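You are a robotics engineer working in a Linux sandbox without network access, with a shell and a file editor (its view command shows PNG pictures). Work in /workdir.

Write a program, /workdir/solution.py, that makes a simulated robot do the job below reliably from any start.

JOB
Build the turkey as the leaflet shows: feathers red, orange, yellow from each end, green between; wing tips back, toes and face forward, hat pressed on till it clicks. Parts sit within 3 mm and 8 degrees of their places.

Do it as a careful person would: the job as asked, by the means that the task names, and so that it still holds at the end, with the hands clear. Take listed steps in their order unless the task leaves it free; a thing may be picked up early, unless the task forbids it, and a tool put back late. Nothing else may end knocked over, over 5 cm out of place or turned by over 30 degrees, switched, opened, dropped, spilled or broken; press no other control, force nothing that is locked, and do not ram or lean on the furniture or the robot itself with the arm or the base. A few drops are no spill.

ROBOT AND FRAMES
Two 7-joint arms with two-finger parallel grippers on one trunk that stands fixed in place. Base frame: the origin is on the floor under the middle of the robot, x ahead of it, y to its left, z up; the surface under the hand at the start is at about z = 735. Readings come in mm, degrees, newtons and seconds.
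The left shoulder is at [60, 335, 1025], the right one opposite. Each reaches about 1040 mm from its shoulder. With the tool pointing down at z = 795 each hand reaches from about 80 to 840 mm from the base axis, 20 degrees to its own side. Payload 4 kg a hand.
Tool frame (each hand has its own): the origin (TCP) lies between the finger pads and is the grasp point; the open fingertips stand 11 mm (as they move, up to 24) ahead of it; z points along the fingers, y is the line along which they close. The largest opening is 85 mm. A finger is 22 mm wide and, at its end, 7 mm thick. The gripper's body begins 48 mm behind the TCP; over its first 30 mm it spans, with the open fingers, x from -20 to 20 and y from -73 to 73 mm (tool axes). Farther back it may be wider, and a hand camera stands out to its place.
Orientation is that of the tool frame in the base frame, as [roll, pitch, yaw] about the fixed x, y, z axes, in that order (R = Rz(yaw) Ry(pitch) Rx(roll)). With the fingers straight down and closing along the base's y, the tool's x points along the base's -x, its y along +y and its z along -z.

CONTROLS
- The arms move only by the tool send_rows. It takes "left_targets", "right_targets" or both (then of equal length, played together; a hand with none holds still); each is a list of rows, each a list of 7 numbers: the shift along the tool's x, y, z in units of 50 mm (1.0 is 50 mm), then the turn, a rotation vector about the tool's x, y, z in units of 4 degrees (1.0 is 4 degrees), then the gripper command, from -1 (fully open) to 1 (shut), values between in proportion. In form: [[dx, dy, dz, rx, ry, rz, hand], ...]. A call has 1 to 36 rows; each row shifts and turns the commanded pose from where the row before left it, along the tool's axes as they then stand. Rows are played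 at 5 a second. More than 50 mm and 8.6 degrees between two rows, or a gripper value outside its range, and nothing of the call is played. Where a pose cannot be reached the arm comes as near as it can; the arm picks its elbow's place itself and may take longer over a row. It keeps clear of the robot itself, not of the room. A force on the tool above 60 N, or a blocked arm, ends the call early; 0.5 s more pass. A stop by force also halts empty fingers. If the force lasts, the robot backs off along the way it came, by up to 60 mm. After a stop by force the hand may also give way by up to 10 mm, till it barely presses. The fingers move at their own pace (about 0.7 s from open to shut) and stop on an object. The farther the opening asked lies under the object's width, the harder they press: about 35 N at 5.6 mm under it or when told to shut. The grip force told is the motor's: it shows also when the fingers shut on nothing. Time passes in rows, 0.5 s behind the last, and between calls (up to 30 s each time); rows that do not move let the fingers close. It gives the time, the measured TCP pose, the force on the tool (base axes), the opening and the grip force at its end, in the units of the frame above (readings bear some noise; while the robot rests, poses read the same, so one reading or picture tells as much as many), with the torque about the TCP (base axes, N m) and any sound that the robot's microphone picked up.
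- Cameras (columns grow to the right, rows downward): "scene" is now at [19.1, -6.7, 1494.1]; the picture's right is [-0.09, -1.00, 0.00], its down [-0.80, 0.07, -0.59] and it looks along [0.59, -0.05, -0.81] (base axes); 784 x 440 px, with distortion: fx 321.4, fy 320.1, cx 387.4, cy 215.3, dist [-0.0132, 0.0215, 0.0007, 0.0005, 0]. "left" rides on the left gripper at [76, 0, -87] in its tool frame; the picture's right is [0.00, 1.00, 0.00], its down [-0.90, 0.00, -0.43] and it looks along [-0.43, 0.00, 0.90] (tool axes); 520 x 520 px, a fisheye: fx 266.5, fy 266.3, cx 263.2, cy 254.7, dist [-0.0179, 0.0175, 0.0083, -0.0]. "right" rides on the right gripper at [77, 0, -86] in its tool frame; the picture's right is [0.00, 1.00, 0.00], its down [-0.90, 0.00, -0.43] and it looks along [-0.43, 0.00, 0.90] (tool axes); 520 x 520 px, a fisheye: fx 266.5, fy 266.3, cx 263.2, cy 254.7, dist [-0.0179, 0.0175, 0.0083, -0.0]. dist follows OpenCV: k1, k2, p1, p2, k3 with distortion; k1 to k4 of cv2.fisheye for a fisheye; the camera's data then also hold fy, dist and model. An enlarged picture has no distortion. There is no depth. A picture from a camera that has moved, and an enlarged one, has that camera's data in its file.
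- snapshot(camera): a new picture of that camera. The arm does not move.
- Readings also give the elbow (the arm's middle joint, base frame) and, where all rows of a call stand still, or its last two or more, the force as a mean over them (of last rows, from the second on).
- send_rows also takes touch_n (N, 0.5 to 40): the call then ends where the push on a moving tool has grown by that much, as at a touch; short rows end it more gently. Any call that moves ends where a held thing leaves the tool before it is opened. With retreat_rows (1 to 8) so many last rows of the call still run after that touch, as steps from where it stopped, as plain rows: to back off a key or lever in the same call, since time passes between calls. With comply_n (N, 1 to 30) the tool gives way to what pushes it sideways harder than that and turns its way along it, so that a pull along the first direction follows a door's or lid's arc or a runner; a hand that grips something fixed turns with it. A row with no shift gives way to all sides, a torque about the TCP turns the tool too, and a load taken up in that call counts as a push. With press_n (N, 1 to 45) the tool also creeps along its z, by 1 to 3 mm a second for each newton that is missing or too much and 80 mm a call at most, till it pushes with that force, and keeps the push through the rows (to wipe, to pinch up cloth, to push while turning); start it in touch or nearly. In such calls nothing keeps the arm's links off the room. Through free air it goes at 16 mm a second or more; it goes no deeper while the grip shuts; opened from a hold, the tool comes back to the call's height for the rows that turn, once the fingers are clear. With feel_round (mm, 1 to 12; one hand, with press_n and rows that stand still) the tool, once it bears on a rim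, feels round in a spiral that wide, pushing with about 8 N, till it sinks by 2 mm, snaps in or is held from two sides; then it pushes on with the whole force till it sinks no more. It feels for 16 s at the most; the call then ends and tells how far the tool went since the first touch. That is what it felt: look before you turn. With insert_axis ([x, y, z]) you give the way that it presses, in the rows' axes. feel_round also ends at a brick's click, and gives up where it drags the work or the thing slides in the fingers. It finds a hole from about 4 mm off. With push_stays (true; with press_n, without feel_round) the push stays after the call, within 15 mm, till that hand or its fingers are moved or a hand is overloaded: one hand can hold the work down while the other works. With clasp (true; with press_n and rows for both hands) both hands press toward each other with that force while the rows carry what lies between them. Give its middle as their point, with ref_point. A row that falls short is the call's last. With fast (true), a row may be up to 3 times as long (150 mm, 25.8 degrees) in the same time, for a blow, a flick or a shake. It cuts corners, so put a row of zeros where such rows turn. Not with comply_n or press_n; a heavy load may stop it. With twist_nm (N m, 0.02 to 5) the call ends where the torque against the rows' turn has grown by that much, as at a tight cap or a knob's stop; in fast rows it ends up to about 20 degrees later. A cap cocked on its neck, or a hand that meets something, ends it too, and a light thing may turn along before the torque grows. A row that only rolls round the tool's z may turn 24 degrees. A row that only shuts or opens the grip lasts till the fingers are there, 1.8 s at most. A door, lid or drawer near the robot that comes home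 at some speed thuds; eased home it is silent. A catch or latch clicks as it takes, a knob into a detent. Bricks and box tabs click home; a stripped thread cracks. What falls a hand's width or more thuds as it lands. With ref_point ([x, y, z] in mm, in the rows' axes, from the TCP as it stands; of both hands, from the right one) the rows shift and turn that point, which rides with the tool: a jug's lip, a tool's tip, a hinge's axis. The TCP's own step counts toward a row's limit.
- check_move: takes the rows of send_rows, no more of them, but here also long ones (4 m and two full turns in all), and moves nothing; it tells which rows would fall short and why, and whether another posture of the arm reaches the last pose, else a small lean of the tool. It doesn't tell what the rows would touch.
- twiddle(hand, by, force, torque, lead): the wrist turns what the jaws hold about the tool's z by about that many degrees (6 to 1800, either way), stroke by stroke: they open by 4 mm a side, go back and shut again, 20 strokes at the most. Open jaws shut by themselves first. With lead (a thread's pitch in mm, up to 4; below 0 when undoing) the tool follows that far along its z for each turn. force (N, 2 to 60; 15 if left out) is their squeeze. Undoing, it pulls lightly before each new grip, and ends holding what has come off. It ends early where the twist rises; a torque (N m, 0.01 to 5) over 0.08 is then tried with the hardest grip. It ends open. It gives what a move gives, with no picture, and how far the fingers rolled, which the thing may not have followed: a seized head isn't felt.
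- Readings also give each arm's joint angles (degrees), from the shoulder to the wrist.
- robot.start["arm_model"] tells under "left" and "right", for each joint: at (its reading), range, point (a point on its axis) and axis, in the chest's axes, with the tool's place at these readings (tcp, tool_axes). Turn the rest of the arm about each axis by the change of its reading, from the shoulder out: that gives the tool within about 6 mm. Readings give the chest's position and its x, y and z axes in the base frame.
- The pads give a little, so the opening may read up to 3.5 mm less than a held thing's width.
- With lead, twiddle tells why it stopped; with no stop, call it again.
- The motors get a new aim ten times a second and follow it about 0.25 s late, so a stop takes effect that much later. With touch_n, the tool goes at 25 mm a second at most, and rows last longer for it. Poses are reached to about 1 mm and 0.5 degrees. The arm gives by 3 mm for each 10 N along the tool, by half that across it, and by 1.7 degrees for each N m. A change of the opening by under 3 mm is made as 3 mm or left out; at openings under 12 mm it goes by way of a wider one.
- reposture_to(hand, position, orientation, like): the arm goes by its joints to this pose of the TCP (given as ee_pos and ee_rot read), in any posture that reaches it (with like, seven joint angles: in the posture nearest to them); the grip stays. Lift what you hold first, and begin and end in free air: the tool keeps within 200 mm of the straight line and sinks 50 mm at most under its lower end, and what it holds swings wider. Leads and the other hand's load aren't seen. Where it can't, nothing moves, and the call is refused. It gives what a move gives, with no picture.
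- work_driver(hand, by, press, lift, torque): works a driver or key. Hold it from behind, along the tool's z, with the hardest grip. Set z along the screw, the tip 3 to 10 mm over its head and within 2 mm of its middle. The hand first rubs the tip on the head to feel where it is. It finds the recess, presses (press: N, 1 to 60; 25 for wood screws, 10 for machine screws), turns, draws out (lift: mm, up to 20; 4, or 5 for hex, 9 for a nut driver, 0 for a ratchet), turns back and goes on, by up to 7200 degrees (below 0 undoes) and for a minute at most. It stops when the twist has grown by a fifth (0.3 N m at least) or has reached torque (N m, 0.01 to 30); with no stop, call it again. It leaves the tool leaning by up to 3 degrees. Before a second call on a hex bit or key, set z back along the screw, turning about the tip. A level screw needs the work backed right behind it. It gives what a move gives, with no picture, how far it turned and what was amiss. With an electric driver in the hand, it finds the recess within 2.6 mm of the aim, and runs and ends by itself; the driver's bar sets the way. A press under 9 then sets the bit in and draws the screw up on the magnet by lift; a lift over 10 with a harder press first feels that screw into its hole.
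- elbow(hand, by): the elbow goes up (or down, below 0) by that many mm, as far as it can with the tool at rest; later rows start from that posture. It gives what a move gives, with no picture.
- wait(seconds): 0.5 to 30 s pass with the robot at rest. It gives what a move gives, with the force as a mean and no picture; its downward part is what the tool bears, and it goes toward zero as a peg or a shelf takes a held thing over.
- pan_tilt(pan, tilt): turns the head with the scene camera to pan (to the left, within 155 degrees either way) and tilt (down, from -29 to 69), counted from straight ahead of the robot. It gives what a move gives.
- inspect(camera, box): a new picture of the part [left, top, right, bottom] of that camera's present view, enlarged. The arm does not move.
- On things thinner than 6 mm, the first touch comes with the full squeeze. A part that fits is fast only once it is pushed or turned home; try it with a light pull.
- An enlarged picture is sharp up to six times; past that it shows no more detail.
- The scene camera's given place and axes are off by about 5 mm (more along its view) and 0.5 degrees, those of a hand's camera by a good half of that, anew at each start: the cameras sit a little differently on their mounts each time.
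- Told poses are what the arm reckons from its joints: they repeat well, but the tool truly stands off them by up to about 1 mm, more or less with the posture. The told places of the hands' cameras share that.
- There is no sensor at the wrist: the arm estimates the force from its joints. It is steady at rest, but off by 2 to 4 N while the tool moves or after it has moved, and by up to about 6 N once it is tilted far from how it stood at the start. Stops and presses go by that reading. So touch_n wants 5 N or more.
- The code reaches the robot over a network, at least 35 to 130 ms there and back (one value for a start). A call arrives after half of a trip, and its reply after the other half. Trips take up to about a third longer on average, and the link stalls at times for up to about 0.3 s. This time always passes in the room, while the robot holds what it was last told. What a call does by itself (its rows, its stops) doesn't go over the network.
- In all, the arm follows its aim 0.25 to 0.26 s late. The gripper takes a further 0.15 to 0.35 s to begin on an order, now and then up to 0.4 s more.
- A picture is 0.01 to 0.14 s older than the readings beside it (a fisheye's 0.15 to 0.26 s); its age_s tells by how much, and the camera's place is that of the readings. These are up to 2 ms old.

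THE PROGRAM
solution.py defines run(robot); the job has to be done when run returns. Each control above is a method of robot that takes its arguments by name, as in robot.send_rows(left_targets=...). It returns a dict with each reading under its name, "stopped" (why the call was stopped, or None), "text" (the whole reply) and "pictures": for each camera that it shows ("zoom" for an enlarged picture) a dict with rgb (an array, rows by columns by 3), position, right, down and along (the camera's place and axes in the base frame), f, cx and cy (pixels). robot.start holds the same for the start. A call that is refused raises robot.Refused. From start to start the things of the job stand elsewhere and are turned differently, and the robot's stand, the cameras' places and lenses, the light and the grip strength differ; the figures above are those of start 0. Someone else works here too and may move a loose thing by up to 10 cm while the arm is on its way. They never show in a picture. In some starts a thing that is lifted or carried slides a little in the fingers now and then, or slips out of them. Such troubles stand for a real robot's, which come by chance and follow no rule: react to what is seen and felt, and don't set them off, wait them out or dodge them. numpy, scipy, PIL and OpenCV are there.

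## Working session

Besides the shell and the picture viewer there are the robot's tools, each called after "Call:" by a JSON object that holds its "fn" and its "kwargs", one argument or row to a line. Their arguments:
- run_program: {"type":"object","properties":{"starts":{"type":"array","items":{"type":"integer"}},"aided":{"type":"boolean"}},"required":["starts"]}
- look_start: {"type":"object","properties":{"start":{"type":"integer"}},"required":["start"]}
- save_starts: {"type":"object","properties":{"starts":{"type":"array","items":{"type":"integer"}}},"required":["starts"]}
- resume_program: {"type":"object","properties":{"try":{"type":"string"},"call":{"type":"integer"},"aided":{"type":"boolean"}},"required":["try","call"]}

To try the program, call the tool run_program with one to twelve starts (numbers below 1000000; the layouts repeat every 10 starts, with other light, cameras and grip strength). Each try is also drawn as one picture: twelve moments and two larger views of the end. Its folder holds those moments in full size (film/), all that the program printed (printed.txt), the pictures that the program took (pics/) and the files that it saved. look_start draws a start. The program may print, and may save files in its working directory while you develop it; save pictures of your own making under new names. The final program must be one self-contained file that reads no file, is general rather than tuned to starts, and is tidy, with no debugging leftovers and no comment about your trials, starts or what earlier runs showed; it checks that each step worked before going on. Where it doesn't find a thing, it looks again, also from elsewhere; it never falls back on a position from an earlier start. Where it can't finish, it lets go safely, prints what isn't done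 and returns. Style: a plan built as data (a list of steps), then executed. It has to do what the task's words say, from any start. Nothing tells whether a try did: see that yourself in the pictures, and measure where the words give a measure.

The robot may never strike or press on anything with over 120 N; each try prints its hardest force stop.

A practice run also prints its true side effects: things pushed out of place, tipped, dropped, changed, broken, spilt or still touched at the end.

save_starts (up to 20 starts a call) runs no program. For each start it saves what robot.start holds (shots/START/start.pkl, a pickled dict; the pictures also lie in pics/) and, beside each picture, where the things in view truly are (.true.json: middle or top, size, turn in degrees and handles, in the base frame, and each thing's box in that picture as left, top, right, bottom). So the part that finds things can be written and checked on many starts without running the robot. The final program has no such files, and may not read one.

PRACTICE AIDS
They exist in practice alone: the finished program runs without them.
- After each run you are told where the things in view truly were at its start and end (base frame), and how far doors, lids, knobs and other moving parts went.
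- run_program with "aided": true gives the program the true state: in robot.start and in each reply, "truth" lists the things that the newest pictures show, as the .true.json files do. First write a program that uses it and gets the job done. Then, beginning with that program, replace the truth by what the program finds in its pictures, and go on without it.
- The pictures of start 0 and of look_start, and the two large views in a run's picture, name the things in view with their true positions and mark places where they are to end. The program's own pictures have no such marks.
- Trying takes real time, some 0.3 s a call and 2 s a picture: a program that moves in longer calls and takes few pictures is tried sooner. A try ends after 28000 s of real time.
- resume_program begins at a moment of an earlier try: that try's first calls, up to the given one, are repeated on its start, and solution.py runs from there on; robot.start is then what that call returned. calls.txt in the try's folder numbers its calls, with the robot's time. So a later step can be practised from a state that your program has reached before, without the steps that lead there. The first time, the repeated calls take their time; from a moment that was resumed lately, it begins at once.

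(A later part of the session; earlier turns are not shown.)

```bash
cd /workdir && cat src/d_vision.py src/e_arm.py
```

```text
# ----------------------------------------------------------------------------- matching models to pictures

MAT = tone_of(COLOURS["mat"])
HUE_WEIGHT = np.array([1.0, 3.0, 2.0], np.float32)
SEARCH = 13


@dataclass(eq=False)
class View:
    """A picture without distortion; spread tells how far its camera may be from the given pose."""
    tones: np.ndarray
    pose: np.ndarray
    f: float
    centre: np.ndarray
    spread: tuple = (0.01,) * 6

    @property
    def eye(self):
        return self.pose[:3, 3]

    def project(self, points):
        local = apply(inverse(self.pose), points)
        return local[..., :2] / np.maximum(local[..., 2:], 1.0) * self.f + self.centre

    def rays(self, pixels):
        flat = (np.asarray(pixels) - self.centre) / self.f
        return unit(np.concatenate([flat, np.ones_like(flat[..., :1])], -1)) @ self.pose[:3, :3].T

    def at_height(self, pixels, z):
        rays = self.rays(pixels)
        return self.eye + rays * (z - self.eye[2]) / np.minimum(rays[..., 2:], -0.05)

    def scale_at(self, point):
        return self.f / max(apply(inverse(self.pose), point)[2], 40.0)

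    def shows(self, pixels, margin=3):
        return ((pixels > margin) & (pixels < np.array(self.tones.shape[1::-1]) - 1 - margin)).all(-1)

    def grid(self, stride=1):
        return np.stack(np.meshgrid(*(np.arange(0.0, n, stride) for n in self.tones.shape[1::-1])), -1)

    def read(self, pixels):
        grid = np.asarray(pixels, np.float32).reshape(-1, pixels.shape[-2], 2)
        tones = cv2.remap(self.tones, grid, None, cv2.INTER_LINEAR, borderMode=cv2.BORDER_REPLICATE)
        return tones.reshape(*pixels.shape[:-1], -1)

    def around(self, point, radius, scale):
        """The part of the picture round a point, at no more than that many pixels per mm."""
        size = np.array(self.tones.shape[1::-1])
        middle, half = self.project(point), 1.3 * radius * self.scale_at(point)
        low = np.clip(middle - half, 0, size - 16).astype(int)
        high = np.clip(middle + half, low + 16, size).astype(int)
        factor = min(scale / self.scale_at(point), 1.0)
        factor = max(factor, 4 / (high - low).min())
        tones = cv2.resize(self.tones[low[1]:high[1], low[0]:high[0]], None, fx=factor, fy=factor,
                           interpolation=cv2.INTER_AREA)
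        return View(cv2.GaussianBlur(tones, (0, 0), 0.8), self.pose, self.f * factor,
                    (self.centre - low + 0.5) * factor - 0.5, self.spread)


def trace(eye, rays, scene):
    """What should show along these rays: its depth, which thing of the scene it is, and its tone."""
    depth, owner, tones = np.full(len(rays), np.inf), np.full(len(rays), -1), np.tile(MAT, (len(rays), 1))
    for index, thing in enumerate(scene):
        mesh, axes = thing.kind.mesh, thing.pose[:3, :3]
        met, face = mesh.depths((eye - thing.pose[:3, 3]) @ axes, rays @ axes)
        nearer = met < depth
        if nearer.any():
            depth[nearer], owner[nearer], tones[nearer] = met[nearer], index, mesh.tones[face[nearer]]
            tones[nearer, 0] -= 0.3 * (1 - np.maximum(mesh.normals[face[nearer]] @ axes[2], -0.5))
    return depth, owner, tones


def cast(view, pixels, scene):
    return trace(view.eye, view.rays(pixels), scene)


@dataclass
class Edges:
    """Points on the edges of a thing that a view should show, and the change of tone across each."""
    points: np.ndarray
    pixels: np.ndarray
    normals: np.ndarray
    contrast: np.ndarray
    weights: np.ndarray


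def edges_of(thing, view, scene, most=260):
    mesh = thing.kind.mesh
    ends = mesh.vertices[mesh.edges]
    facing = ((apply(inverse(thing.pose), view.eye) - ends[:, :1]) * mesh.normals[mesh.sides]).sum(2) > 0
    shown = (facing[:, 0] != facing[:, 1]) | (facing.all(1) & (mesh.rims | mesh.creases))
    ends = apply(thing.pose, ends[shown])
    spans = np.diff(view.project(ends), axis=1)[:, 0]
    lengths = np.minimum(norm(spans), 1500.0)
    marks = np.arange(1.0, lengths.sum(), 2.0)
    edge = np.searchsorted(np.cumsum(lengths), marks)
    share = (np.cumsum(lengths)[edge] - marks) / lengths[edge]
    points = ends[edge, 1] + (ends[edge, 0] - ends[edge, 1]) * share[:, None]
    chosen = np.flatnonzero(view.shows(view.project(points)))
    stride = math.ceil(len(chosen) / most) or 1
    points, edge = points[chosen[::stride]], edge[chosen[::stride]]
    pixels, normals = view.project(points), unit(spans[edge])[:, ::-1] * (-1, 1)
    depth, _, tones = cast(view, np.concatenate([pixels, pixels + 1.5 * normals, pixels - 1.5 * normals]), scene)
    _, ahead, behind = np.split(tones, 3)
    contrast = np.nan_to_num(ahead - behind) * HUE_WEIGHT
    weights = np.clip(norm(contrast) / 0.3, 0.3, 1.0) * np.where(mesh.rough[shown][edge], 0.1, 1.0)
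    weights *= 2.0 * stride / view.scale_at(thing.middle)
    free = depth[:len(points)] > norm(points - view.eye) - 0.6
    return Edges(points[free], pixels[free], normals[free], contrast[free], weights[free])


def edge_peaks(edges, view, reach):
    """Looks across each edge for steps of tone: where they lie, in pixels, and how well they suit."""
    steps = np.arange(-reach - 3.0, reach + 4)
    across = edges.pixels[:, None] + steps[:, None] * edges.normals[:, None]
    along = edges.normals[:, None, ::-1] * (-1.5, 1.5)
    line = (view.read(across - along) + view.read(across) + view.read(across + along)) / 3
    slope = norm(line[:, 3:-1] - line[:, 1:-3])
    before, peak, after = slope[:, :-2], slope[:, 1:-1], slope[:, 2:]
    places = steps[3:-3] + 0.5 * (before - after) / np.minimum(before - 2 * peak + after, -1e-6)
    change = (line[:, 5:-1] - line[:, 1:-5]) * HUE_WEIGHT
    expected = np.repeat(edges.contrast[:, None], change.shape[1], 1)
    expected[..., 0] += np.clip(change[..., 0] - expected[..., 0], -0.25, 0.25)
    agreement = np.maximum((unit(change) * unit(expected)).sum(2), 0)
    suits = agreement ** 3 * np.minimum(norm(change) / (0.3 * norm(expected) + 1e-6), 1)
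    found = (peak > before) & (peak >= after) & view.shows(across[:, 3:-3], 1)
    return np.where(found, places, 0), np.where(found, suits * peak ** 2 / (peak ** 2 + 0.04 ** 2), 0)


@dataclass(eq=False)
class Play:
    """Things that may be off together, by about spread: mm along and degrees about the frame's axes."""
    things: list
    frame: np.ndarray
    spread: tuple


def levers(frame, points, gradients):
    """How the pixels across the edges follow a nudge of a frame that carries the points."""
    gradients = gradients @ frame[:3, :3]
    return np.c_[gradients, np.radians(np.cross(apply(inverse(frame), points), gradients))]


def fit(views, plays, scene, reaches=(8.0, 3.0, 1.2)):
    """Moves things and cameras till the edges of the models lie on those of the pictures."""
    things = list(dict.fromkeys(thing for play in plays for thing in play.things))
    stiffness = np.concatenate([item.spread for item in plays + views]) ** -2.0
    total = np.zeros(len(stiffness))
    for reach in reaches:
        rows = []
        for (index, whole), thing in itertools.product(enumerate(views, len(plays)), things):
            view = whole.around(thing.middle, thing.kind.mesh.radius + 2 * reach, (SEARCH - 2) / reach)
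            edges = edges_of(thing, view, scene)
            if not len(edges.points):
                continue
            local = apply(inverse(view.pose), edges.points)
            gradients = np.c_[edges.normals, -(edges.normals * local[:, :2]).sum(1) / local[:, 2]]
            gradients = gradients * view.f / local[:, 2:] @ view.pose[:3, :3].T
            slopes = np.zeros((len(local), len(total) // 6, 6))
            slopes[:, index] = -levers(view.pose, edges.points, gradients)
            for k, play in enumerate(plays):
                if thing in play.things:
                    slopes[:, k] = levers(play.frame, edges.points, gradients)
            scale = view.scale_at(thing.middle)
            rows.append((slopes.reshape(len(local), -1), *edge_peaks(edges, view, SEARCH), edges.weights / 6,
                         np.full(len(local), min(reach * scale, SEARCH)),
                         np.full(len(local), math.hypot(0.35, 0.12 * scale))))
        if not rows:
            return
        slopes, places, suits, weights, radii, noise = (np.concatenate(column) for column in zip(*rows))
        step = np.zeros(len(total))
        for narrowing in np.geomspace(0.6, 0.15, 12):
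            width = np.maximum(radii * narrowing, 0.8)
            pulls = suits * np.exp(-0.5 * ((places - (slopes @ step)[:, None]) / width[:, None]) ** 2)
            trust = weights / (pulls.sum(1) + 0.15) / (noise ** 2 + (0.2 * width) ** 2)
            step = np.linalg.solve(slopes.T * (trust * pulls.sum(1)) @ slopes + np.diag(stiffness),
                                   slopes.T @ (trust * (pulls * places).sum(1)) - stiffness * total)
        total += step
        for play, vector in zip(plays, step.reshape(-1, 6)):
            motion = play.frame @ nudge(vector) @ np.linalg.inv(play.frame)
            play.frame = motion @ play.frame
            for thing in play.things:
                thing.pose = motion @ thing.pose
        for view, vector in zip(views, step.reshape(-1, 6)[len(plays):]):
            view.pose = view.pose @ nudge(vector)


def evidence(thing, views, scene, slack=0.6):
    """How many mm of the thing's edges the pictures confirm, and how many they should show."""
    confirmed = expected = 0.0
    for whole in views:
        view = whole.around(thing.middle, thing.kind.mesh.radius + 5, 2 / slack)
        edges = edges_of(thing, view, scene)
        if len(edges.points):
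            places, suits = edge_peaks(edges, view, 4)
            width = max(slack * view.scale_at(thing.middle), 1.0)
            confirmed += edges.weights @ (suits * np.exp(-0.5 * (places / width) ** 2)).max(1)
            expected += edges.weights.sum()
    return confirmed, expected


def support(thing, views, scene, slack=0.6):
    """The share of the thing's visible edges that the pictures confirm."""
    confirmed, expected = evidence(thing, views, scene, slack)
    return confirmed / (expected + 8)


def steady(views):
    return [replace(view, spread=(0.01,) * 6) for view in views]


def refit(thing, views, scene, frame, spread):
    """Fits a thing anew from starts all round its pose; moves it, and says so, if one turns out clearly better."""
    first, kick = thing.pose, 1.2 * np.diag(spread)[np.array(spread) > 2]
    results = [(support(thing, views, scene) + 0.05, first)]
    for start in np.r_[np.zeros((1, 6)), kick, -kick]:
        thing.pose = frame @ nudge(start) @ inverse(frame) @ first
        fit(steady(views), [Play([thing], frame @ nudge(start), spread)], scene, (6, 3, 1.2))
        results.append((support(thing, views, scene), thing.pose))
    thing.pose = max(results, key=lambda result: result[0])[1]
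    return thing.pose is not first


def likeness(tones, expected):
    """How well tones, taken relative to the mat's, suit the expected ones."""
    tolerance = np.array([0.3, 0.05, 0.05]) + np.array([0.15, 0.2, 0.2]) * abs(expected)
    return np.exp(-0.5 * (((tones - expected) / tolerance) ** 2).sum(-1))


def bareness(tones):
    """How much tones, taken relative to the mat's, look like the mat in light or shade."""
    return np.exp(-0.5 * ((tones[..., 0] / 0.45) ** 2 + (np.maximum(tones[..., 1], 0) / 0.035) ** 2
                          + (tones[..., 2] / 0.12) ** 2))


def colouring(thing, whole, scene):
    """How well the picture's colours suit the thing's faces."""
    view = whole.around(thing.middle, thing.kind.mesh.radius, 30 / thing.kind.mesh.radius)
    pixels = view.grid(2).reshape(-1, 2)
    _, owner, tones = cast(view, pixels, scene)
    own = (owner == scene.index(thing)) & ~np.isnan(tones[:, 0])
    if own.sum() < 8 or own.all():
        return 0.0
    misfit = view.read(pixels) - tones
    light = np.nanmedian(misfit[owner < 0] if (owner < 0).sum() > 20 else misfit, 0)
    return likeness(tones[own] + misfit[own] - light - MAT, tones[own] - MAT).mean()


def standing(kind, rest, yaw, middle, table):
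    """The pose of a part that lies on the table that way up, with its middle over that point."""
    pose = turn(z=yaw) @ rest
    corners = apply(pose, kind.mesh.vertices)
    return placed(pose, np.r_[middle[:2] - apply(pose, kind.mesh.middle)[:2], table - corners[:, 2].min()])


def proposals(kind, whole, poses, scene, reach):
    """Slides the model over the picture from each of the poses; gives the best poses first."""
    middle = apply(poses[0], kind.mesh.middle)
    view = whole.around(middle, kind.mesh.radius + reach, max(26 / kind.mesh.radius, 0.3))
    slopes = np.stack(np.gradient(cv2.GaussianBlur(view.tones * HUE_WEIGHT, (0, 0), 1.0), axis=(1, 0)), -2)
    slopes = slopes.reshape(*slopes.shape[:2], 6)
    span = math.ceil(reach * view.scale_at(middle))
    slopes = np.pad(slopes / (norm(slopes)[..., None] + 0.04), ((span, span), (span, span), (0, 0)))
    windows = np.lib.stride_tricks.sliding_window_view(slopes.astype(np.float32), (2 * span + 1,) * 2, (0, 1))
    results = []
    for pose in poses:
        thing = Thing(kind, pose)
        edges = edges_of(thing, view, scene + [thing], 120)
        sure = edges.contrast / np.maximum(norm(edges.contrast), 0.25)[:, None] * edges.weights[:, None]
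        wanted = (edges.normals[:, :, None] * sure[:, None]).reshape(-1, 6)
        columns, rows = np.round(edges.pixels).astype(int).T
        scores = np.tensordot(wanted.astype(np.float32), windows[rows, columns], 2)
        offset = np.array(np.unravel_index(scores.argmax(), scores.shape))[::-1] - span
        spot = view.at_height(view.project(thing.middle) + offset, thing.middle[2])
        results.append((scores.max() / (norm(wanted).sum() + 0.3 * kind.mesh.radius),
                        shift(*(spot - thing.middle)) @ pose))
    return [pose for _, pose in sorted(results, key=lambda result: -result[0])]


def gap(kind, pose, other):
    """The distance and the angle between two poses of a part, not counting its symmetries."""
    step = difference(pose, kind.nearest(other, pose))
    return norm(step[:3]), norm(step[3:])


def recognise(kind, views, poses, scene, reach, tries=4, may_lean=False):
    """The best match for a part near the given poses, and its rating between 0 and 1."""
    def rated(thing):
        things = scene + [thing]
        return support(thing, views, things, 0.8) * colouring(thing, views[0], things) ** 0.5, thing

    starts, results, views = [], [], steady(views)
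    for pose in proposals(kind, views[0], poses, scene, reach):
        if len(starts) < tries and all(max(gap(kind, pose, other)) > 25 for other in starts):
            starts.append(pose)
    reaches = min(kind.mesh.radius / 5, 12.0), 3.0, 1.5
    for pose in starts:
        thing = Thing(kind, pose)
        fit(views, [Play([thing], shift(*thing.middle), (5, 5, 0.1, 0.1, 0.1, 10))], scene + [thing], reaches)
        if kind.has_face and faces_away(thing, views, scene + [thing]):
            thing.pose = thing.pose @ turn(z=180)
        results.append(rated(thing))
        if may_lean:
            thing = Thing(kind, thing.pose)
            fit(views, [Play([thing], shift(*thing.middle), (6, 6, 6, 12, 12, 12))], scene + [thing], (10, 6, 3, 1.5))
            results.append((rated(thing)[0] - 0.04, thing))
    return max(results, key=lambda result: result[0])


def faces_away(thing, views, scene):
    """Whether the pale marks of a thing's face show where its back should be, or not where they should."""
    turned = [Thing(item.kind, item.pose @ turn(z=180)) if item is thing else item for item in scene]
    votes = 0.0
    for whole in views:
        view = whole.around(thing.middle, thing.kind.mesh.radius, 1.5)
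        pixels = view.grid().reshape(-1, 2)
        (_, owner, tones), (_, other_owner, other_tones) = (cast(view, pixels, things) for things in (scene, turned))
        own = (owner == scene.index(thing)) & (owner == other_owner)
        misfit, change = (view.tones.reshape(-1, 3) - tones)[own, 1], (other_tones - tones)[own, 1]
        if (abs(change) < 0.02).any():
            misfit -= np.median(misfit[abs(change) < 0.02])
            votes += change @ (misfit - 0.5 * change - 0.15 * abs(change))
    return votes > 0.2


def sightings(kind, view, scene, table, allowed, most, on_things=False):
    """Spots where the picture has a blot of the part's colour that no known thing explains, best first."""
    middle = view.at_height(np.array(view.tones.shape[1::-1]) / 2, table)
    small = view.around(middle, 1e4, 7 / min(kind.mesh.radius, 30))
    radius, pixels = kind.mesh.radius * small.scale_at(middle), small.grid()
    depth, _, expected = (column.reshape(*pixels.shape[:2], -1) for column in cast(small, pixels.reshape(-1, 2), scene))
    ground = np.where(np.isfinite(depth), small.eye + small.rays(pixels) * np.minimum(depth, 1e4),
                      small.at_height(pixels, table))
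    clear = cv2.dilate(np.isfinite(depth).astype(np.uint8), None) == 0
    open_ground = clear & allowed(ground)
    if not open_ground.any():
        return []
    mat = overall = np.median(small.tones[open_ground], 0)
    for _ in range(2):
        bare = (bareness(small.tones - mat) * open_ground)[..., None]
        sums = cv2.GaussianBlur(np.dstack([small.tones * bare, bare]), (0, 0), 14)
        mat = (sums[..., :3] + 0.01 * overall) / (sums[..., 3:] + 0.01)
    strange = (1 - bareness(small.tones - mat)) * allowed(ground)
    explained = cv2.dilate(np.nan_to_num(likeness(small.tones - mat, expected - MAT), nan=1.0), None)
    strange *= np.where(clear, 1.0, on_things * (1 - explained) ** 3 * (ground[..., 2] < table + 150))
    colour = strange * likeness(small.tones - mat, tone_of(COLOURS[kind.colour]) - MAT - (0.1, 0, 0))
    heat = cv2.GaussianBlur(colour, (0, 0), 0.4 * radius) - cv2.GaussianBlur(colour, (0, 0), radius)
    peaks = (heat == cv2.dilate(heat, np.ones((int(radius) | 1,) * 2))) & (heat > 0.01)
    return ground[peaks][np.argsort(-heat[peaks])[:most]]


def mat_outline(view, table):
    """The corners of the green mat that lies in front of the robot."""
    ahead = np.array([(x, y, table) for x in range(350, 700, 10) for y in range(-400, 150, 10)], float)
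    mat = np.median(view.read(view.project(ahead)), 0)
    mask = (bareness(cv2.GaussianBlur(view.tones, (0, 0), 1.5) - mat) > 0.3).astype(np.uint8)
    mask = cv2.morphologyEx(mask, cv2.MORPH_OPEN, np.ones((7, 7), np.uint8))
    border = max(cv2.findContours(mask, cv2.RETR_EXTERNAL, cv2.CHAIN_APPROX_NONE)[0], key=cv2.contourArea)
    return cv2.boxPoints(cv2.minAreaRect(view.at_height(border[:, 0], table)[:, :2].astype(np.float32)))


def inside_by(corners, points):
    """How far points lie inside a convex outline, seen from above."""
    inward = unit(np.roll(corners, -1, 0) - corners)[:, ::-1] * (-1, 1)
    inward *= np.sign(inward[0] @ (corners.mean(0) - corners[0]))
    return ((np.asarray(points)[..., None, :2] - corners) * inward).sum(-1).min(-1)


# ----------------------------------------------------------------------------- the arms

DOWN = np.diag([-1.0, 1.0, -1.0, 1.0])
ROW_SHIFT, ROW_TURN, ROWS_PER_CALL, FULL_WIDTH = 50.0, 4.0, 36, 85.0


class Setback(Exception):
    """Something did not go as planned."""


class Lost(Setback):
    """A part is no longer where it was thought to be."""

    def __init__(self, part, what):
        super().__init__(f"the {part.kind.name} {what}")
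        self.part = part


def tool_pose(position, azimuth, lean=(0.0, 0.0)):
    """The tool pointing down, turned about the vertical, then leant by a level rotation vector."""
    return shift(*position) @ turn(*lean) @ turn(z=azimuth) @ DOWN


def azimuth_and_lean(pose):
    axis = np.cross(-UP, pose[:3, 2])
    lean = unit(axis) * math.degrees(math.atan2(norm(axis), -pose[2, 2]))
    return heading(turn(*-lean) @ pose @ DOWN), lean[:2]


def fingertip(width):
    """How far the fingertips stand ahead of the TCP at this opening."""
    return math.sqrt(57.1 ** 2 - (width / 2 - 5.5) ** 2) - 32.9


@functools.cache
def gripper_boxes(width):
    """Boxes that hold the gripper and the wrist, as low and high corners in the tool frame; pads first."""
    tip, inner = fingertip(width), width / 2
    finger = np.array([[(-11, inner, tip - 37.5), (11, inner + 7, tip)],
                       [(-8, inner + 7, tip - 38), (8, inner + 13.5, tip - 6)],
                       [(-14, inner + 1, tip - 48), (14, inner + 14.5, tip - 38)],
                       [(-14, inner + 14, tip - 62), (14, inner + 33, tip - 41.5)],
                       [(-19.5, min(inner + 1, 30), -100), (19.5, max(inner + 15, 22), tip - 46)],
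                       [(-15, 20, -100), (15, min(inner + 52, 74), tip - 58)]])
    fixed = [[(-20, -42, -100), (20, 42, -48)], [(-39, -39, -170), (39, 39, -96)],
             [(30, -15, -118), (100, 15, -82)], [(35, -46, -172), (73, 46, -138)],
             [(-56, -25, -124), (-24, 25, -84)], [(-46, -46, -360), (46, 46, -170)]]
    fingers = np.stack([finger, np.sort(finger * (1, -1, 1), 1)], 1).reshape(-1, 2, 3)
    return np.concatenate([fingers, fixed])


@functools.cache
def gripper_kinds(width):
    """The finger pads, modelled closely enough to be matched, their holders, and the rest of the hand."""
    tip = fingertip(width)
    outline = mirrored([(10.9, tip - 37.2), (10.9, tip - 5), (10.2, tip - 2.5), (8.4, tip - 0.7), (5.9, tip)])
    pads = [moved(slab(outline, 6.5, "black"), shift(y=side * (width + 6.5) / 2)) for side in (-1, 1)]
    pads += [moved(patch(rectangle(33.2, 5.2, 20.6 - tip, side * (width + 7.8) / 2), 10.9, "steel"), turn(y=90))
             for side in (-1, 1)]
    holders = [box(low, high, "black") for low, high in gripper_boxes(width)[2:4]]
    rest = [box(low, high, "any") for low, high in gripper_boxes(width)[4:]]
    return Kind("pads", Mesh(pads), "steel"), Kind("holders", Mesh(holders), "black"), Kind("hand", Mesh(rest), "any")


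@dataclass
class Load:
    """A part in the jaws: its pose in the tool frame, the width held, and by what angle it may sit askew."""
    part: Thing
    grip: np.ndarray
    width: float
    skew: float


class Arm:
    """One arm with its gripper and camera."""

    def __init__(self, link, side):
        self.link, self.side = link, side
        self.outward = 1.0 if side == "left" else -1.0
        model = link.reply["arm_model"][side]
        joints = np.array(model["point"]) + link.reply["chest position"]
        self.shoulder = np.r_[joints[0, :2], joints[1, 2]]
        self.upper, self.fore = norm(joints[3] - self.shoulder), norm(joints[5] - joints[3])
        self.hand = norm(np.subtract(model["tcp"], model["point"][5]))
        self.opening, self.load = FULL_WIDTH, None
        self.park = tool_pose((290.0, 540.0 * self.outward, 1040.0), 110.0 * self.outward)

    @property
    def pose(self):
        pose = shift(*self.link.reply[f"{self.side}_ee_pos"])
        pose[:3, :3] = Rotation.from_euler("xyz", self.link.reply[f"{self.side}_ee_rot"], degrees=True).as_matrix()
        return pose

    @property
    def width(self):
        return self.link.reply[f"{self.side}_width"]

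    @property
    def force(self):
        return np.array(self.link.reply[f"{self.side}_contact_force"])

    @property
    def parked(self):
        return norm(difference(self.pose, self.park)) < 20

    @property
    def gripper(self):
        """The gripper, as things that hide others or are in their way."""
        return [Thing(kind, self.pose) for kind in gripper_kinds(round(2 * max(self.width, 0)) / 2)]

    def wrist(self, poses):
        return poses[..., :3, 3] - self.hand * poses[..., :3, 2]

    def posture(self, poses):
        """Reach from shoulder to wrist, bend of the wrist and roll of the last joint, elbow up and out."""
        along, span = poses[..., :3, 2], self.wrist(poses) - self.shoulder
        reach, ahead = norm(span), unit(span)
        upward = unit(UP - ahead * ahead[..., 2:])
        aside = 0.96 * upward + 0.28 * self.outward * np.cross(upward, ahead)
        base = (reach ** 2 + self.upper ** 2 - self.fore ** 2) / (2 * reach)
        height = np.sqrt(np.maximum(self.upper ** 2 - base ** 2, 0))
        forearm = unit(span - ahead * base[..., None] - aside * height[..., None])
        hinge = np.cross(along, forearm)
        roll = np.arctan2((hinge * poses[..., :3, 0]).sum(-1), (hinge * poses[..., :3, 1]).sum(-1))
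        return reach, np.degrees(np.arccos(np.clip((forearm * along).sum(-1), -1, 1))), np.degrees(roll)

    def slack(self, poses):
        """How far the arm is from the ends of its range, in degrees or the like; below 0 is out of reach."""
        reach, bend, roll = self.posture(poses)
        forward = self.wrist(poses)[..., 0] - self.shoulder[0]
        return np.min([(718 - reach) / 3, (reach - 290) / 3, (forward - 180) / 3,
                       bend - 20, 108 - bend, 162 - abs(roll)], 0)

    def glide(self, start, end, pace=1.0):
        """The poses of the rows from start to end, gathering and losing speed gently."""
        (azimuth, lean), (last_azimuth, last_lean) = azimuth_and_lean(start), azimuth_and_lean(end)
        unroll = self.posture(start)[2] - self.posture(end)[2]
        spin = unroll + wrap(last_azimuth - azimuth - unroll)
        way = end[:3, 3] - start[:3, 3]
        effort = max(norm(way) / 45, math.hypot(spin, norm(last_lean - lean)) / 7.5) / pace
        speeds = [0.35]
        while sum(speeds) < effort:
            speeds = [min(0.35 * (1 + min(k, len(speeds) - k)), 1.0) for k in range(len(speeds) + 1)]
        return [tool_pose(start[:3, 3] + way * s, azimuth + spin * s, lean + (last_lean - lean) * s)
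                for s in np.cumsum(speeds) / sum(speeds)]

    def play(self, poses, **options):
        """Sends the rows that lead through these poses; returns why they were cut short, if they were."""
        scale = [ROW_SHIFT] * 3 + [ROW_TURN] * 3
        grip = 1 - 2 * float(np.clip(self.opening, 0, FULL_WIDTH)) / FULL_WIDTH
        rows = [[*(difference(a, b) / scale).tolist(), grip] for a, b in zip([self.pose] + poses, poses)]
        for first in range(0, len(rows), ROWS_PER_CALL):
            self.link.call("send_rows", **{f"{self.side}_targets": rows[first:first + ROWS_PER_CALL]}, **options)
            if self.link.reply["stopped"]:
                break
        stopped = self.link.reply["stopped"]
        if self.load:
            self.load.part.pose = self.pose @ self.load.grip
            if stopped and "left the tool" in stopped:
                self.link.call("wait", seconds=1)
            if self.width < self.load.width - 4:
                part, self.load = self.load.part, None
                raise Lost(part, "slipped out of the fingers")
        return stopped

    def move(self, *goals, pace=1.0, **options):
        poses = [self.pose]
        for goal in goals:
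            poses += self.glide(poses[-1], goal, pace) + [goal]
        stopped = self.play(poses[1:] + [goals[-1]] * 2, **options)
        if norm(difference(self.pose, goals[-1])) > (2.5 if stopped else 5):
            raise Setback(f"the {self.side} arm " + ("was stopped" if stopped else "fell short"))

    def open_to(self, width):
        self.opening = width
        self.play([self.pose] * 2)


class Link:
    """The robot, its latest readings, and the number of clicks that it has heard."""

    def __init__(self, robot):
        self.robot, self.reply, self.clicks = robot, dict(robot.start), 0

    def call(self, control, **arguments):
        try:
            self.reply.update(getattr(self.robot, control)(**arguments))
        except self.robot.Refused as reason:
            raise Setback(f"{control} was refused: {reason}") from reason
        self.clicks += bool(re.search(r"heard:.*(snap|click)", self.reply["text"]))
        return self.reply
```

```bash
cd /workdir && cat src/f_planning.py src/g_leaflet.py src/h_eyes.py
```

```text
# ----------------------------------------------------------------------------- choosing grips and routes

TABLE, HOVER = 735.0, 75.0
PICK_GAPE, RELEASE_GAPE = 14.0, 6.0
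LEAST_ROOM = np.array([0.9] * 4 + [1.5] * 8 + [3.0] * 6)


def room(points, pose, boxes, heed=30.0):
    """The distance from each box, placed at the pose, to the nearest of the points, up to heed."""
    back = inverse(pose).astype(np.float32)
    local, low, high = back[:3, :3] @ points.T + back[:3, 3:], *boxes.transpose(1, 2, 0).astype(np.float32)
    near = local[:, None, ((local > low.min(1)[:, None] - heed) & (local < high.max(1)[:, None] + heed)).all(0)]
    outside = np.maximum(np.maximum(low[..., None] - near, near - high[..., None]), 0)
    return np.sqrt((outside * outside).sum(0).min(1, initial=heed ** 2))


def height(poses, boxes):
    """How far the lowest corner of each box is above the table."""
    return np.minimum(poses[..., None, 2, :3] * boxes[:, 0], poses[..., None, 2, :3] * boxes[:, 1]).sum(-1) \
        + poses[..., None, 2, 3] - TABLE


def clouds(things):
    return np.concatenate([thing.cloud for thing in things] + [np.zeros((0, 3))]).astype(np.float32)


@dataclass
class Holds:
    """Ways to hold a part: the tool's pose in the part's frame, the jaws' width, and a cost."""
    tools: np.ndarray
    widths: np.ndarray
    costs: np.ndarray


@functools.cache
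def holds_of(kind, with_spares=False):
    found = []
    for pinch in kind.pinches + [replace(spare, cost=spare.cost + 1.5) for spare in kind.spares if with_spares]:
        ahead = X if pinch.axis[2] else -Z
        jaws = shift(*pinch.centre)
        jaws[:3, :3] = np.c_[np.cross(pinch.axis, ahead), pinch.axis, ahead]
        for angle, flip, offset, (rank, bite) in itertools.product(pinch.angles, (0, 180), pinch.offsets,
                                                                   enumerate(pinch.bites)):
            tool = jaws @ turn(y=angle) @ turn(z=flip) @ shift(offset, 0, bite - fingertip(pinch.width))
            if room(kind.cloud, tool, gripper_boxes(pinch.width + 1), 1).min() > 0.2:
                found.append((tool, pinch.width, pinch.cost + 0.6 * rank + 0.3 * abs(offset)))
    return Holds(*(np.array(column) for column in zip(*found)))


class Place:
    """Where a part lies or is to lie, among other things.

    The part comes and goes by the shift way_out; the jaws come and go along their own axis, gape wider than it.
    """

    def __init__(self, kind, pose, way_out, gape, things):
        self.kind, self.pose, self.way_out, self.gape = kind, pose, way_out, gape
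        self.around = clouds(thing for thing in things if norm(thing.middle - pose[:3, 3]) < 300 + thing.kind.mesh.radius)
        self.all = np.r_[self.around, clouds([Thing(kind, pose)])]

    def slack(self, arm, tools):
        return np.min([arm.slack(poses) for poses in (tools, shift(*self.way_out) @ tools, tools @ shift(z=-HOVER))], 0)

    def spare(self, tool, width, least):
        """The room round each box of the gripper, as a multiple of what it needs; stops at one under least."""
        stations = [(self.all, tool @ shift(z=-back), min(width + self.gape, FULL_WIDTH))
                    for back in (0, 10, 22, 36, 54, HOVER)]
        stations += [(self.around, shift(*self.way_out * share) @ tool, width) for share in (0, 0.15, 0.3, 0.6, 1)]
        spare = np.full(len(LEAST_ROOM), np.inf)
        for points, pose, opening in stations:
            spare = np.minimum(spare, room(points, pose, gripper_boxes(opening), 16) / LEAST_ROOM)
            if spare.min() < least:
                break
        return spare

    def admits(self, arm, tool, width, least):
        return (self.slack(arm, tool) > -2 and (height(tool, gripper_boxes(width)) > least * LEAST_ROOM).all()
                and self.spare(tool, width, least).min() >= least)


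@dataclass
class Grasp:
    """An arm's tool at a pose where it has the part, at grip in the tool's frame, between its jaws."""
    arm: Arm
    tool: np.ndarray
    grip: np.ndarray
    width: float
    cost: float


class Berth:
    """The tool poses with which an arm can take a part from a place, or put it there, and what each costs.

    With rocks, the jaws may come askew by these angles and straighten the part as they shut.
    Whether a pose clears the things around is only worked out once that pose is wanted.
    """

    def __init__(self, arm, place, holds, front=(0, 0, 0), rocks=(0,)):
        self.arm, self.place, self.holds = arm, place, holds
        rockings = np.array([shift(z=12) @ turn(rock) @ shift(z=-12) for rock in rocks])
        tools = place.pose @ np.array(place.kind.twins)[:, None] @ holds.tools[:, None, None] @ rockings
        self.tools = tools.reshape(len(tools), -1, 4, 4)
        self.costs = np.full(self.tools.shape[:2], np.inf)
        self.checked = np.zeros(self.costs.shape, bool)
        leans = np.degrees(np.arccos(np.clip(-self.tools[..., 2, 2], -1, 1)))
        for width in set(holds.widths):
            index = np.nonzero((leans < 65) & (holds.widths == width)[:, None])
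            tools = self.tools[index]
            slack = place.slack(arm, tools)
            fits = (slack > 0) & (height(tools, gripper_boxes(width)) > 1.4 * LEAST_ROOM).all(1)
            costs = (leans[index] / 35) ** 2 + 2 * np.exp(-slack.clip(0) / 8) + 4 * np.maximum(-tools[:, :3, 0] @ front, 0)
            self.costs[index] = np.where(fits, costs + abs(np.array(rocks))[index[1] % len(rocks)] / 2, np.inf)

    def settled(self, hold):
        """Whether the cheapest pose of this hold has been checked; if not, it is checked now."""
        option = self.costs[hold].argmin()
        if self.checked[hold, option]:
            return True
        spare = self.place.spare(self.tools[hold, option], self.holds.widths[hold], 1)
        self.checked[hold, option] = True
        self.costs[hold, option] += np.inf if spare.min() < 1 else (np.maximum(1 - spare / 4, 0) ** 2).sum()
        return False

    def grasp(self, hold):
        holds, option = self.holds, self.costs[hold].argmin()
        return Grasp(self.arm, self.tools[hold, option], inverse(holds.tools[hold]), holds.widths[hold],
                     holds.costs[hold] / 2 + self.costs[hold, option])


def cheapest_holds(berths, limit):
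    """The holds that suit all the berths at a cost under the limit, cheapest first, and no two alike."""
    holds = berths[0].holds
    totals = holds.costs + sum(berth.costs.min(1) for berth in berths)
    while totals.min() < limit:
        hold = totals.argmin()
        if all(berth.settled(hold) for berth in berths):
            yield hold
            unlike = abs(holds.tools - holds.tools[hold])
            totals[(unlike[:, :3, 3].max(1) < 9) & (unlike[:, :3, :3].max((1, 2)) < 0.2)] = np.inf
        else:
            totals[hold] = holds.costs[hold] + sum(berth.costs[hold].min() for berth in berths)


def best_carry(source, target, limit):
    """The two grasps of the cheapest carry from one berth to another, or None."""
    hold = next(cheapest_holds((target, source), limit), None)
    return None if hold is None else [source.grasp(hold), target.grasp(hold)]


def cost_of(grasps):
    return sum(grasp.cost for grasp in grasps)


def hands_clear(give, take, relative, least):
    """Whether the taker can come in, and the giver go, with the taker's tool at that pose to the giver's."""
    for (still, moving), pose in (((give, take), relative), ((take, give), inverse(relative))):
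        points = clouds(Thing(kind, np.eye(4)) for kind in gripper_kinds(still.width))
        boxes = gripper_boxes(min(moving.width + PICK_GAPE, FULL_WIDTH))
        if any(room(points, pose @ shift(z=-back), boxes, 6).min() < least for back in (0, 15, 35, HOVER)):
            return False
    return True


def meeting(give, take, relative, spot, things):
    """Poses for both tools, as low over the spot as may be, with each arm on its own side; or None."""
    frame, points = shift(*relative[:3, 3] / 2), clouds(things)
    up, across = -unit(Z + relative[:3, 2]), unit(Z - relative[:3, 2])
    frame[:3, :3] = np.c_[across, np.cross(up, across), up]
    turns = np.array([turn(z=yaw - 90 * give.arm.outward) @ turn(x, y)
                      for yaw in range(-60, 61, 15) for x in range(-45, 46, 15) for y in (-20, 0, 20)])
    for level in range(850, 1010, 30):
        givers = shift(*spot, level) @ turns @ inverse(frame)
        pairs = (give, givers), (take, givers @ relative)
        slack = np.min([grasp.arm.slack(tools @ shift(z=-back)) for grasp, tools in pairs for back in (0, HOVER)], 0)
        slack = np.minimum(slack, 100 * np.min([-tools[:, 2, 2] - 0.3 for _, tools in pairs], 0))
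        for best in np.argsort(-slack)[:6]:
            hands = [(tools[best], gripper_boxes(FULL_WIDTH)) for _, tools in pairs]
            if slack[best] > 6 and all(min(room(points, *hand).min(), height(*hand).min()) > 28 for hand in hands):
                return [replace(grasp, tool=tools[best], cost=0.0) for grasp, tools in pairs]
    return None


def best_handover(source, target, spot, things):
    """The four grasps that take a part from one arm's berth to the other's by way of a meeting in the air, or None."""
    gives, takes = ([berth.grasp(hold) for hold in itertools.islice(cheapest_holds([berth], 9), count)]
                    for berth, count in ((source, 40), (target, 10)))
    for give, take in sorted(itertools.product(gives, takes), key=cost_of):
        for twin in source.place.kind.twins[::math.ceil(len(source.place.kind.twins) / 8)]:
            relative = give.grip @ twin @ inverse(take.grip)
            if -0.6 < relative[2, 2] < 0.4 and hands_clear(give, take, relative, 5):
                if in_the_air := meeting(give, take, relative, spot, things):
                    return [give, *in_the_air, take]
    return None


def within_reach(arm, pose):
    """The pose, drawn in toward the shoulder if the arm is too short for it."""
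    for _ in range(40):
        if arm.posture(pose)[0] < 712:
            break
        pose = shift(*5 * unit((arm.shoulder - pose[:3, 3])[:2])) @ pose
    return pose


def route(arm, goal, things):
    """Stations to the goal: straight up, across at the lowest height that clears everything, and straight down.

    Where something overhangs, the tool leaves or arrives along its own axis.
    """
    start, points = arm.pose, clouds(things)
    bodies = [(np.eye(4), gripper_boxes(round(max(arm.width, arm.opening))))]
    if arm.load:
        mesh = arm.load.part.kind.mesh
        bodies.append((arm.load.grip, np.array([[mesh.middle - mesh.size / 2, mesh.middle + mesh.size / 2]])))

    def space(pose):
        return min(min(room(points, pose @ offset, boxes).min(), height(pose @ offset, boxes).min())
                   for offset, boxes in bodies)

    def free(first, last, pace, least=None):
        if least is None:
            least = min(space(first), space(last))
            least = min(0.6 * least, least - 0.3, 8.0)
        poses = [first] + arm.glide(first, last, pace)
        return arm.slack(np.array(poses)).min() > leeway and all(space(pose) >= least for pose in poses)

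    leeway = min(arm.slack(start), arm.slack(goal), 0) - 3
    if norm(difference(start, goal)) < 40 and free(start, goal, 0.2):
        return [goal]
    for out, back in itertools.product((0, 60), repeat=2):
        first, last = start @ shift(z=-out), goal @ shift(z=-back)
        for level in np.arange(min(first[2, 3], last[2, 3]), 1120, 20):
            up, over = (within_reach(arm, shift(z=max(level - pose[2, 3], 0)) @ pose) for pose in (first, last))
            if free(up, over, 0.6, 18) and free(first, up, 0.3) and free(over, last, 0.3):
                stations = [start, first, up, over, last, goal]
                return [b for a, b in zip(stations, stations[1:]) if norm(difference(a, b)) > 1 or b is goal]
    raise Setback(f"there is no free way for the {arm.side} arm")


# ----------------------------------------------------------------------------- the leaflet, as data


@dataclass(eq=False)
class Step:
    """A part goes to its seat on the host, the last depth mm of the way along the direction push.

    It is let go drop mm early and then settles by the nudge sag; at the point tap it can be pushed with a fingertip.
    Once the part named under is on, it can't be taken off again.
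    """
    name: str
    kind: Kind
    host: str = None
    seat: np.ndarray = None
    depth: float = 0.0
    push: tuple = (0, 0, -1)
    drop: float = 0.0
    sag: tuple = (0,) * 6
    tap: tuple = None
    under: str = None
    clicks: bool = False


SIDES = (("right", -1), ("left", 1))
PLAN = [
    Step("log slice", LOG),
    Step("tail block", BLOCK, "log slice", shift(0, SLOT_Y, LOG_TOP - SLOT_DEPTH), SLOT_DEPTH),
    *(Step(f"feather {index + 1}", FEATHERS[FEATHER_COLOURS[index]], "tail block",
           socket(index) @ shift(z=FAN_RADIUS - SOCKET_DEPTH), SOCKET_DEPTH) for index in (0, 6, 1, 5, 2, 4, 3)),
    *(Step(f"{name} foot", FOOT, "log slice", shift(side * PEG_X, PEG_Y, LOG_TOP), 44, drop=6, under=f"{name} bead")
      for name, side in SIDES),
    *(Step(f"{name} bead", BEAD, "log slice", shift(side * PEG_X, PEG_Y, LOG_TOP + 10), 34, under="body")
      for name, side in SIDES),
    Step("body", BODY, "log slice", shift(0, PEG_Y, LOG_TOP + 28), 16),
    *(Step(f"{name} wing", WING, "body", shift(side * 35, 0, 12), 15, (-side, 0, 0),
           sag=(0, -1.9, 0, -6, 0, 0), tap=(6 * side, 3, 19)) for name, side in SIDES),
    Step("collar", COLLAR, "body", shift(z=56), 22, under="head"),
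    Step("head", HEAD, "body", shift(z=64), 14),
    Step("hat", HAT, "head", shift(z=51), 9, clicks=True),
]


# ----------------------------------------------------------------------------- the cameras

CORNERS = np.array(list(itertools.product((-1, 1), repeat=3)))


def view_of(picture):
    pose = shift(*picture["position"])
    pose[:3, :3] = Rotation.from_matrix(np.c_[picture["right"], picture["down"], picture["along"]]).as_matrix()
    return View(tone_of(picture["rgb"]), pose, picture["f"], np.array([picture["cx"], picture["cy"]]))


class Camera:
    """The camera on an arm or on the head; fix is how far it has been found to sit off its told pose."""

    def __init__(self, link, name, arm=None):
        self.link, self.name, self.arm = link, name, arm
        self.plain = view_of(link.reply["pictures"][name])
        self.mount = inverse(self.carrier) @ self.plain.pose
        self.fix = np.eye(4)
        self.spread = (2.5, 2.5, 5, 0.3, 0.3, 0.3) if arm else (5, 5, 10, 0.5, 0.5, 0.5)

    @property
    def carrier(self):
        return self.arm.pose if self.arm else np.eye(4)

    def frame(self, points):
        """The box of the plain picture in which these points show."""
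        local = apply(inverse(self.carrier @ self.mount @ self.fix), points)
        angles = np.arctan2(norm(local[:, :2]), local[:, 2])
        pixels = unit(local[:, :2]) * (angles if self.arm else np.tan(angles))[:, None] * self.plain.f + self.plain.centre
        size = np.array(self.plain.tones.shape[1::-1])
        border = 40 if self.arm else 0
        low = np.clip(pixels.min(0), border, size - border - 60)
        return np.r_[low, np.clip(pixels.max(0), low + 60, size - border)]

    def enlarge(self, box):
        view = view_of(self.link.call("inspect", camera=self.name, box=[int(n) for n in box])["pictures"]["zoom"])
        return replace(view, pose=view.pose @ self.fix, spread=self.spread)

    def look(self, point, radius):
        """An enlarged view of a ball in the room."""
        axes = (self.carrier @ self.mount)[:3, :2].T
        return self.enlarge(self.frame(point + radius * np.r_[axes, -axes]))

    def adopt(self, view, spread):
        """Takes a fitted view's pose as the camera's true one."""
        self.fix, self.spread = inverse(self.carrier @ self.mount) @ view.pose, spread

    def panorama(self, points, f=1100.0):
        """One sharp view of all the points, joined from four enlargements."""
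        low, high = self.frame(points).reshape(2, 2)
        starts = [low + 0.46 * (high - low) * corner for corner in itertools.product((0, 1), repeat=2)]
        tiles = [self.enlarge(np.r_[start, start + 0.54 * (high - low)]) for start in starts]
        centre = f * np.max([tile.centre / tile.f for tile in tiles], 0)
        size = centre + f * np.max([(tile.tones.shape[1::-1] - tile.centre) / tile.f for tile in tiles], 0)
        sums = np.zeros((int(size[1]), int(size[0]), 4), np.float32)
        for tile in tiles:
            feathering = np.outer(*(np.minimum(np.arange(n), np.arange(n)[::-1]).clip(0, 40) for n in tile.tones.shape[:2]))
            layer = cv2.warpAffine(np.dstack([tile.tones, feathering.astype(np.float32)]),
                                   np.c_[np.eye(2) * f / tile.f, centre - tile.centre * f / tile.f], sums.shape[1::-1])
            both = (layer[..., 3] > 0) & (sums[..., 3] > 0)
            if both.any():
                layer[..., :3] += np.median(sums[both, :3] / sums[both, 3:] - layer[both, :3], 0)
            sums += np.dstack([layer[..., :3] * layer[..., 3:], layer[..., 3]])
        tones = np.where(sums[..., 3:] > 0, sums[..., :3] / np.maximum(sums[..., 3:], 1e-6), 4).astype(np.float32)
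        return View(tones, tiles[0].pose, f, centre, self.spread)

    def calibrate(self):
        """Finds how the camera sits on the hand from the look of the open finger pads."""
        pads, holders, _ = (Thing(kind, self.arm.pose) for kind in gripper_kinds(self.arm.width))
        view = self.enlarge(self.frame(apply(pads.pose, pads.kind.mesh.middle + CORNERS * (20, 58, 24))))
        fit([view], [Play([pads], pads.pose, (0.01,) * 6)], [pads, holders], (10, 5, 2.5, 1.2))
        confirmed = support(pads, [view], [pads, holders]) > 0.4
        if confirmed:
            self.adopt(view, (0.4, 0.4, 0.6, 0.2, 0.2, 0.2))
        return confirmed

    def vantages(self, focus, points, things, elevation, distance):
        """Tool poses from which this hand's camera sees many of the points, each with its bearing; best first."""
        arm, around, found = self.arm, clouds(things), []
        hand = gripper_boxes(FULL_WIDTH)
        for bearing, roll in itertools.product(range(0, 360, 20), range(0, 360, 30)):
            outward = apply(turn(z=bearing) @ turn(y=-elevation), X)
            tool = turn(z=bearing) @ turn(y=min(max(70 - elevation, 0), 45)) @ turn(z=roll) @ DOWN
            eye = focus + distance * outward
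            tool = shift(*eye - apply(tool, self.mount[:3, 3])) @ tool
            sight = -outward @ tool[:3, :3]
            if sight @ self.mount[:3, 2] < 0.88 or sight[0] < -0.4 or arm.slack(tool) < 3:
                continue
            if min(room(around, tool, hand).min(), height(tool, hand).min()) > 25:
                seen = trace(eye, unit(points - eye), things)[0] > norm(points - eye) - 1
                found.append((seen.mean() - 0.2 * math.exp(-arm.slack(tool) / 15), bearing, tool))
        return [vantage[1:] for vantage in sorted(found, key=lambda vantage: -vantage[0])]


def hue_of(feather, view, scene):
    """Where a feather's colour lies on the way from red over orange and yellow to green."""
    pixels = view.project(feather.cloud)
    own = pixels[cast(view, pixels, scene)[1] == scene.index(feather)]
    _, red, yellow = np.median(view.read(own if len(own) else pixels), 0)
    return math.atan2(yellow, red)
```

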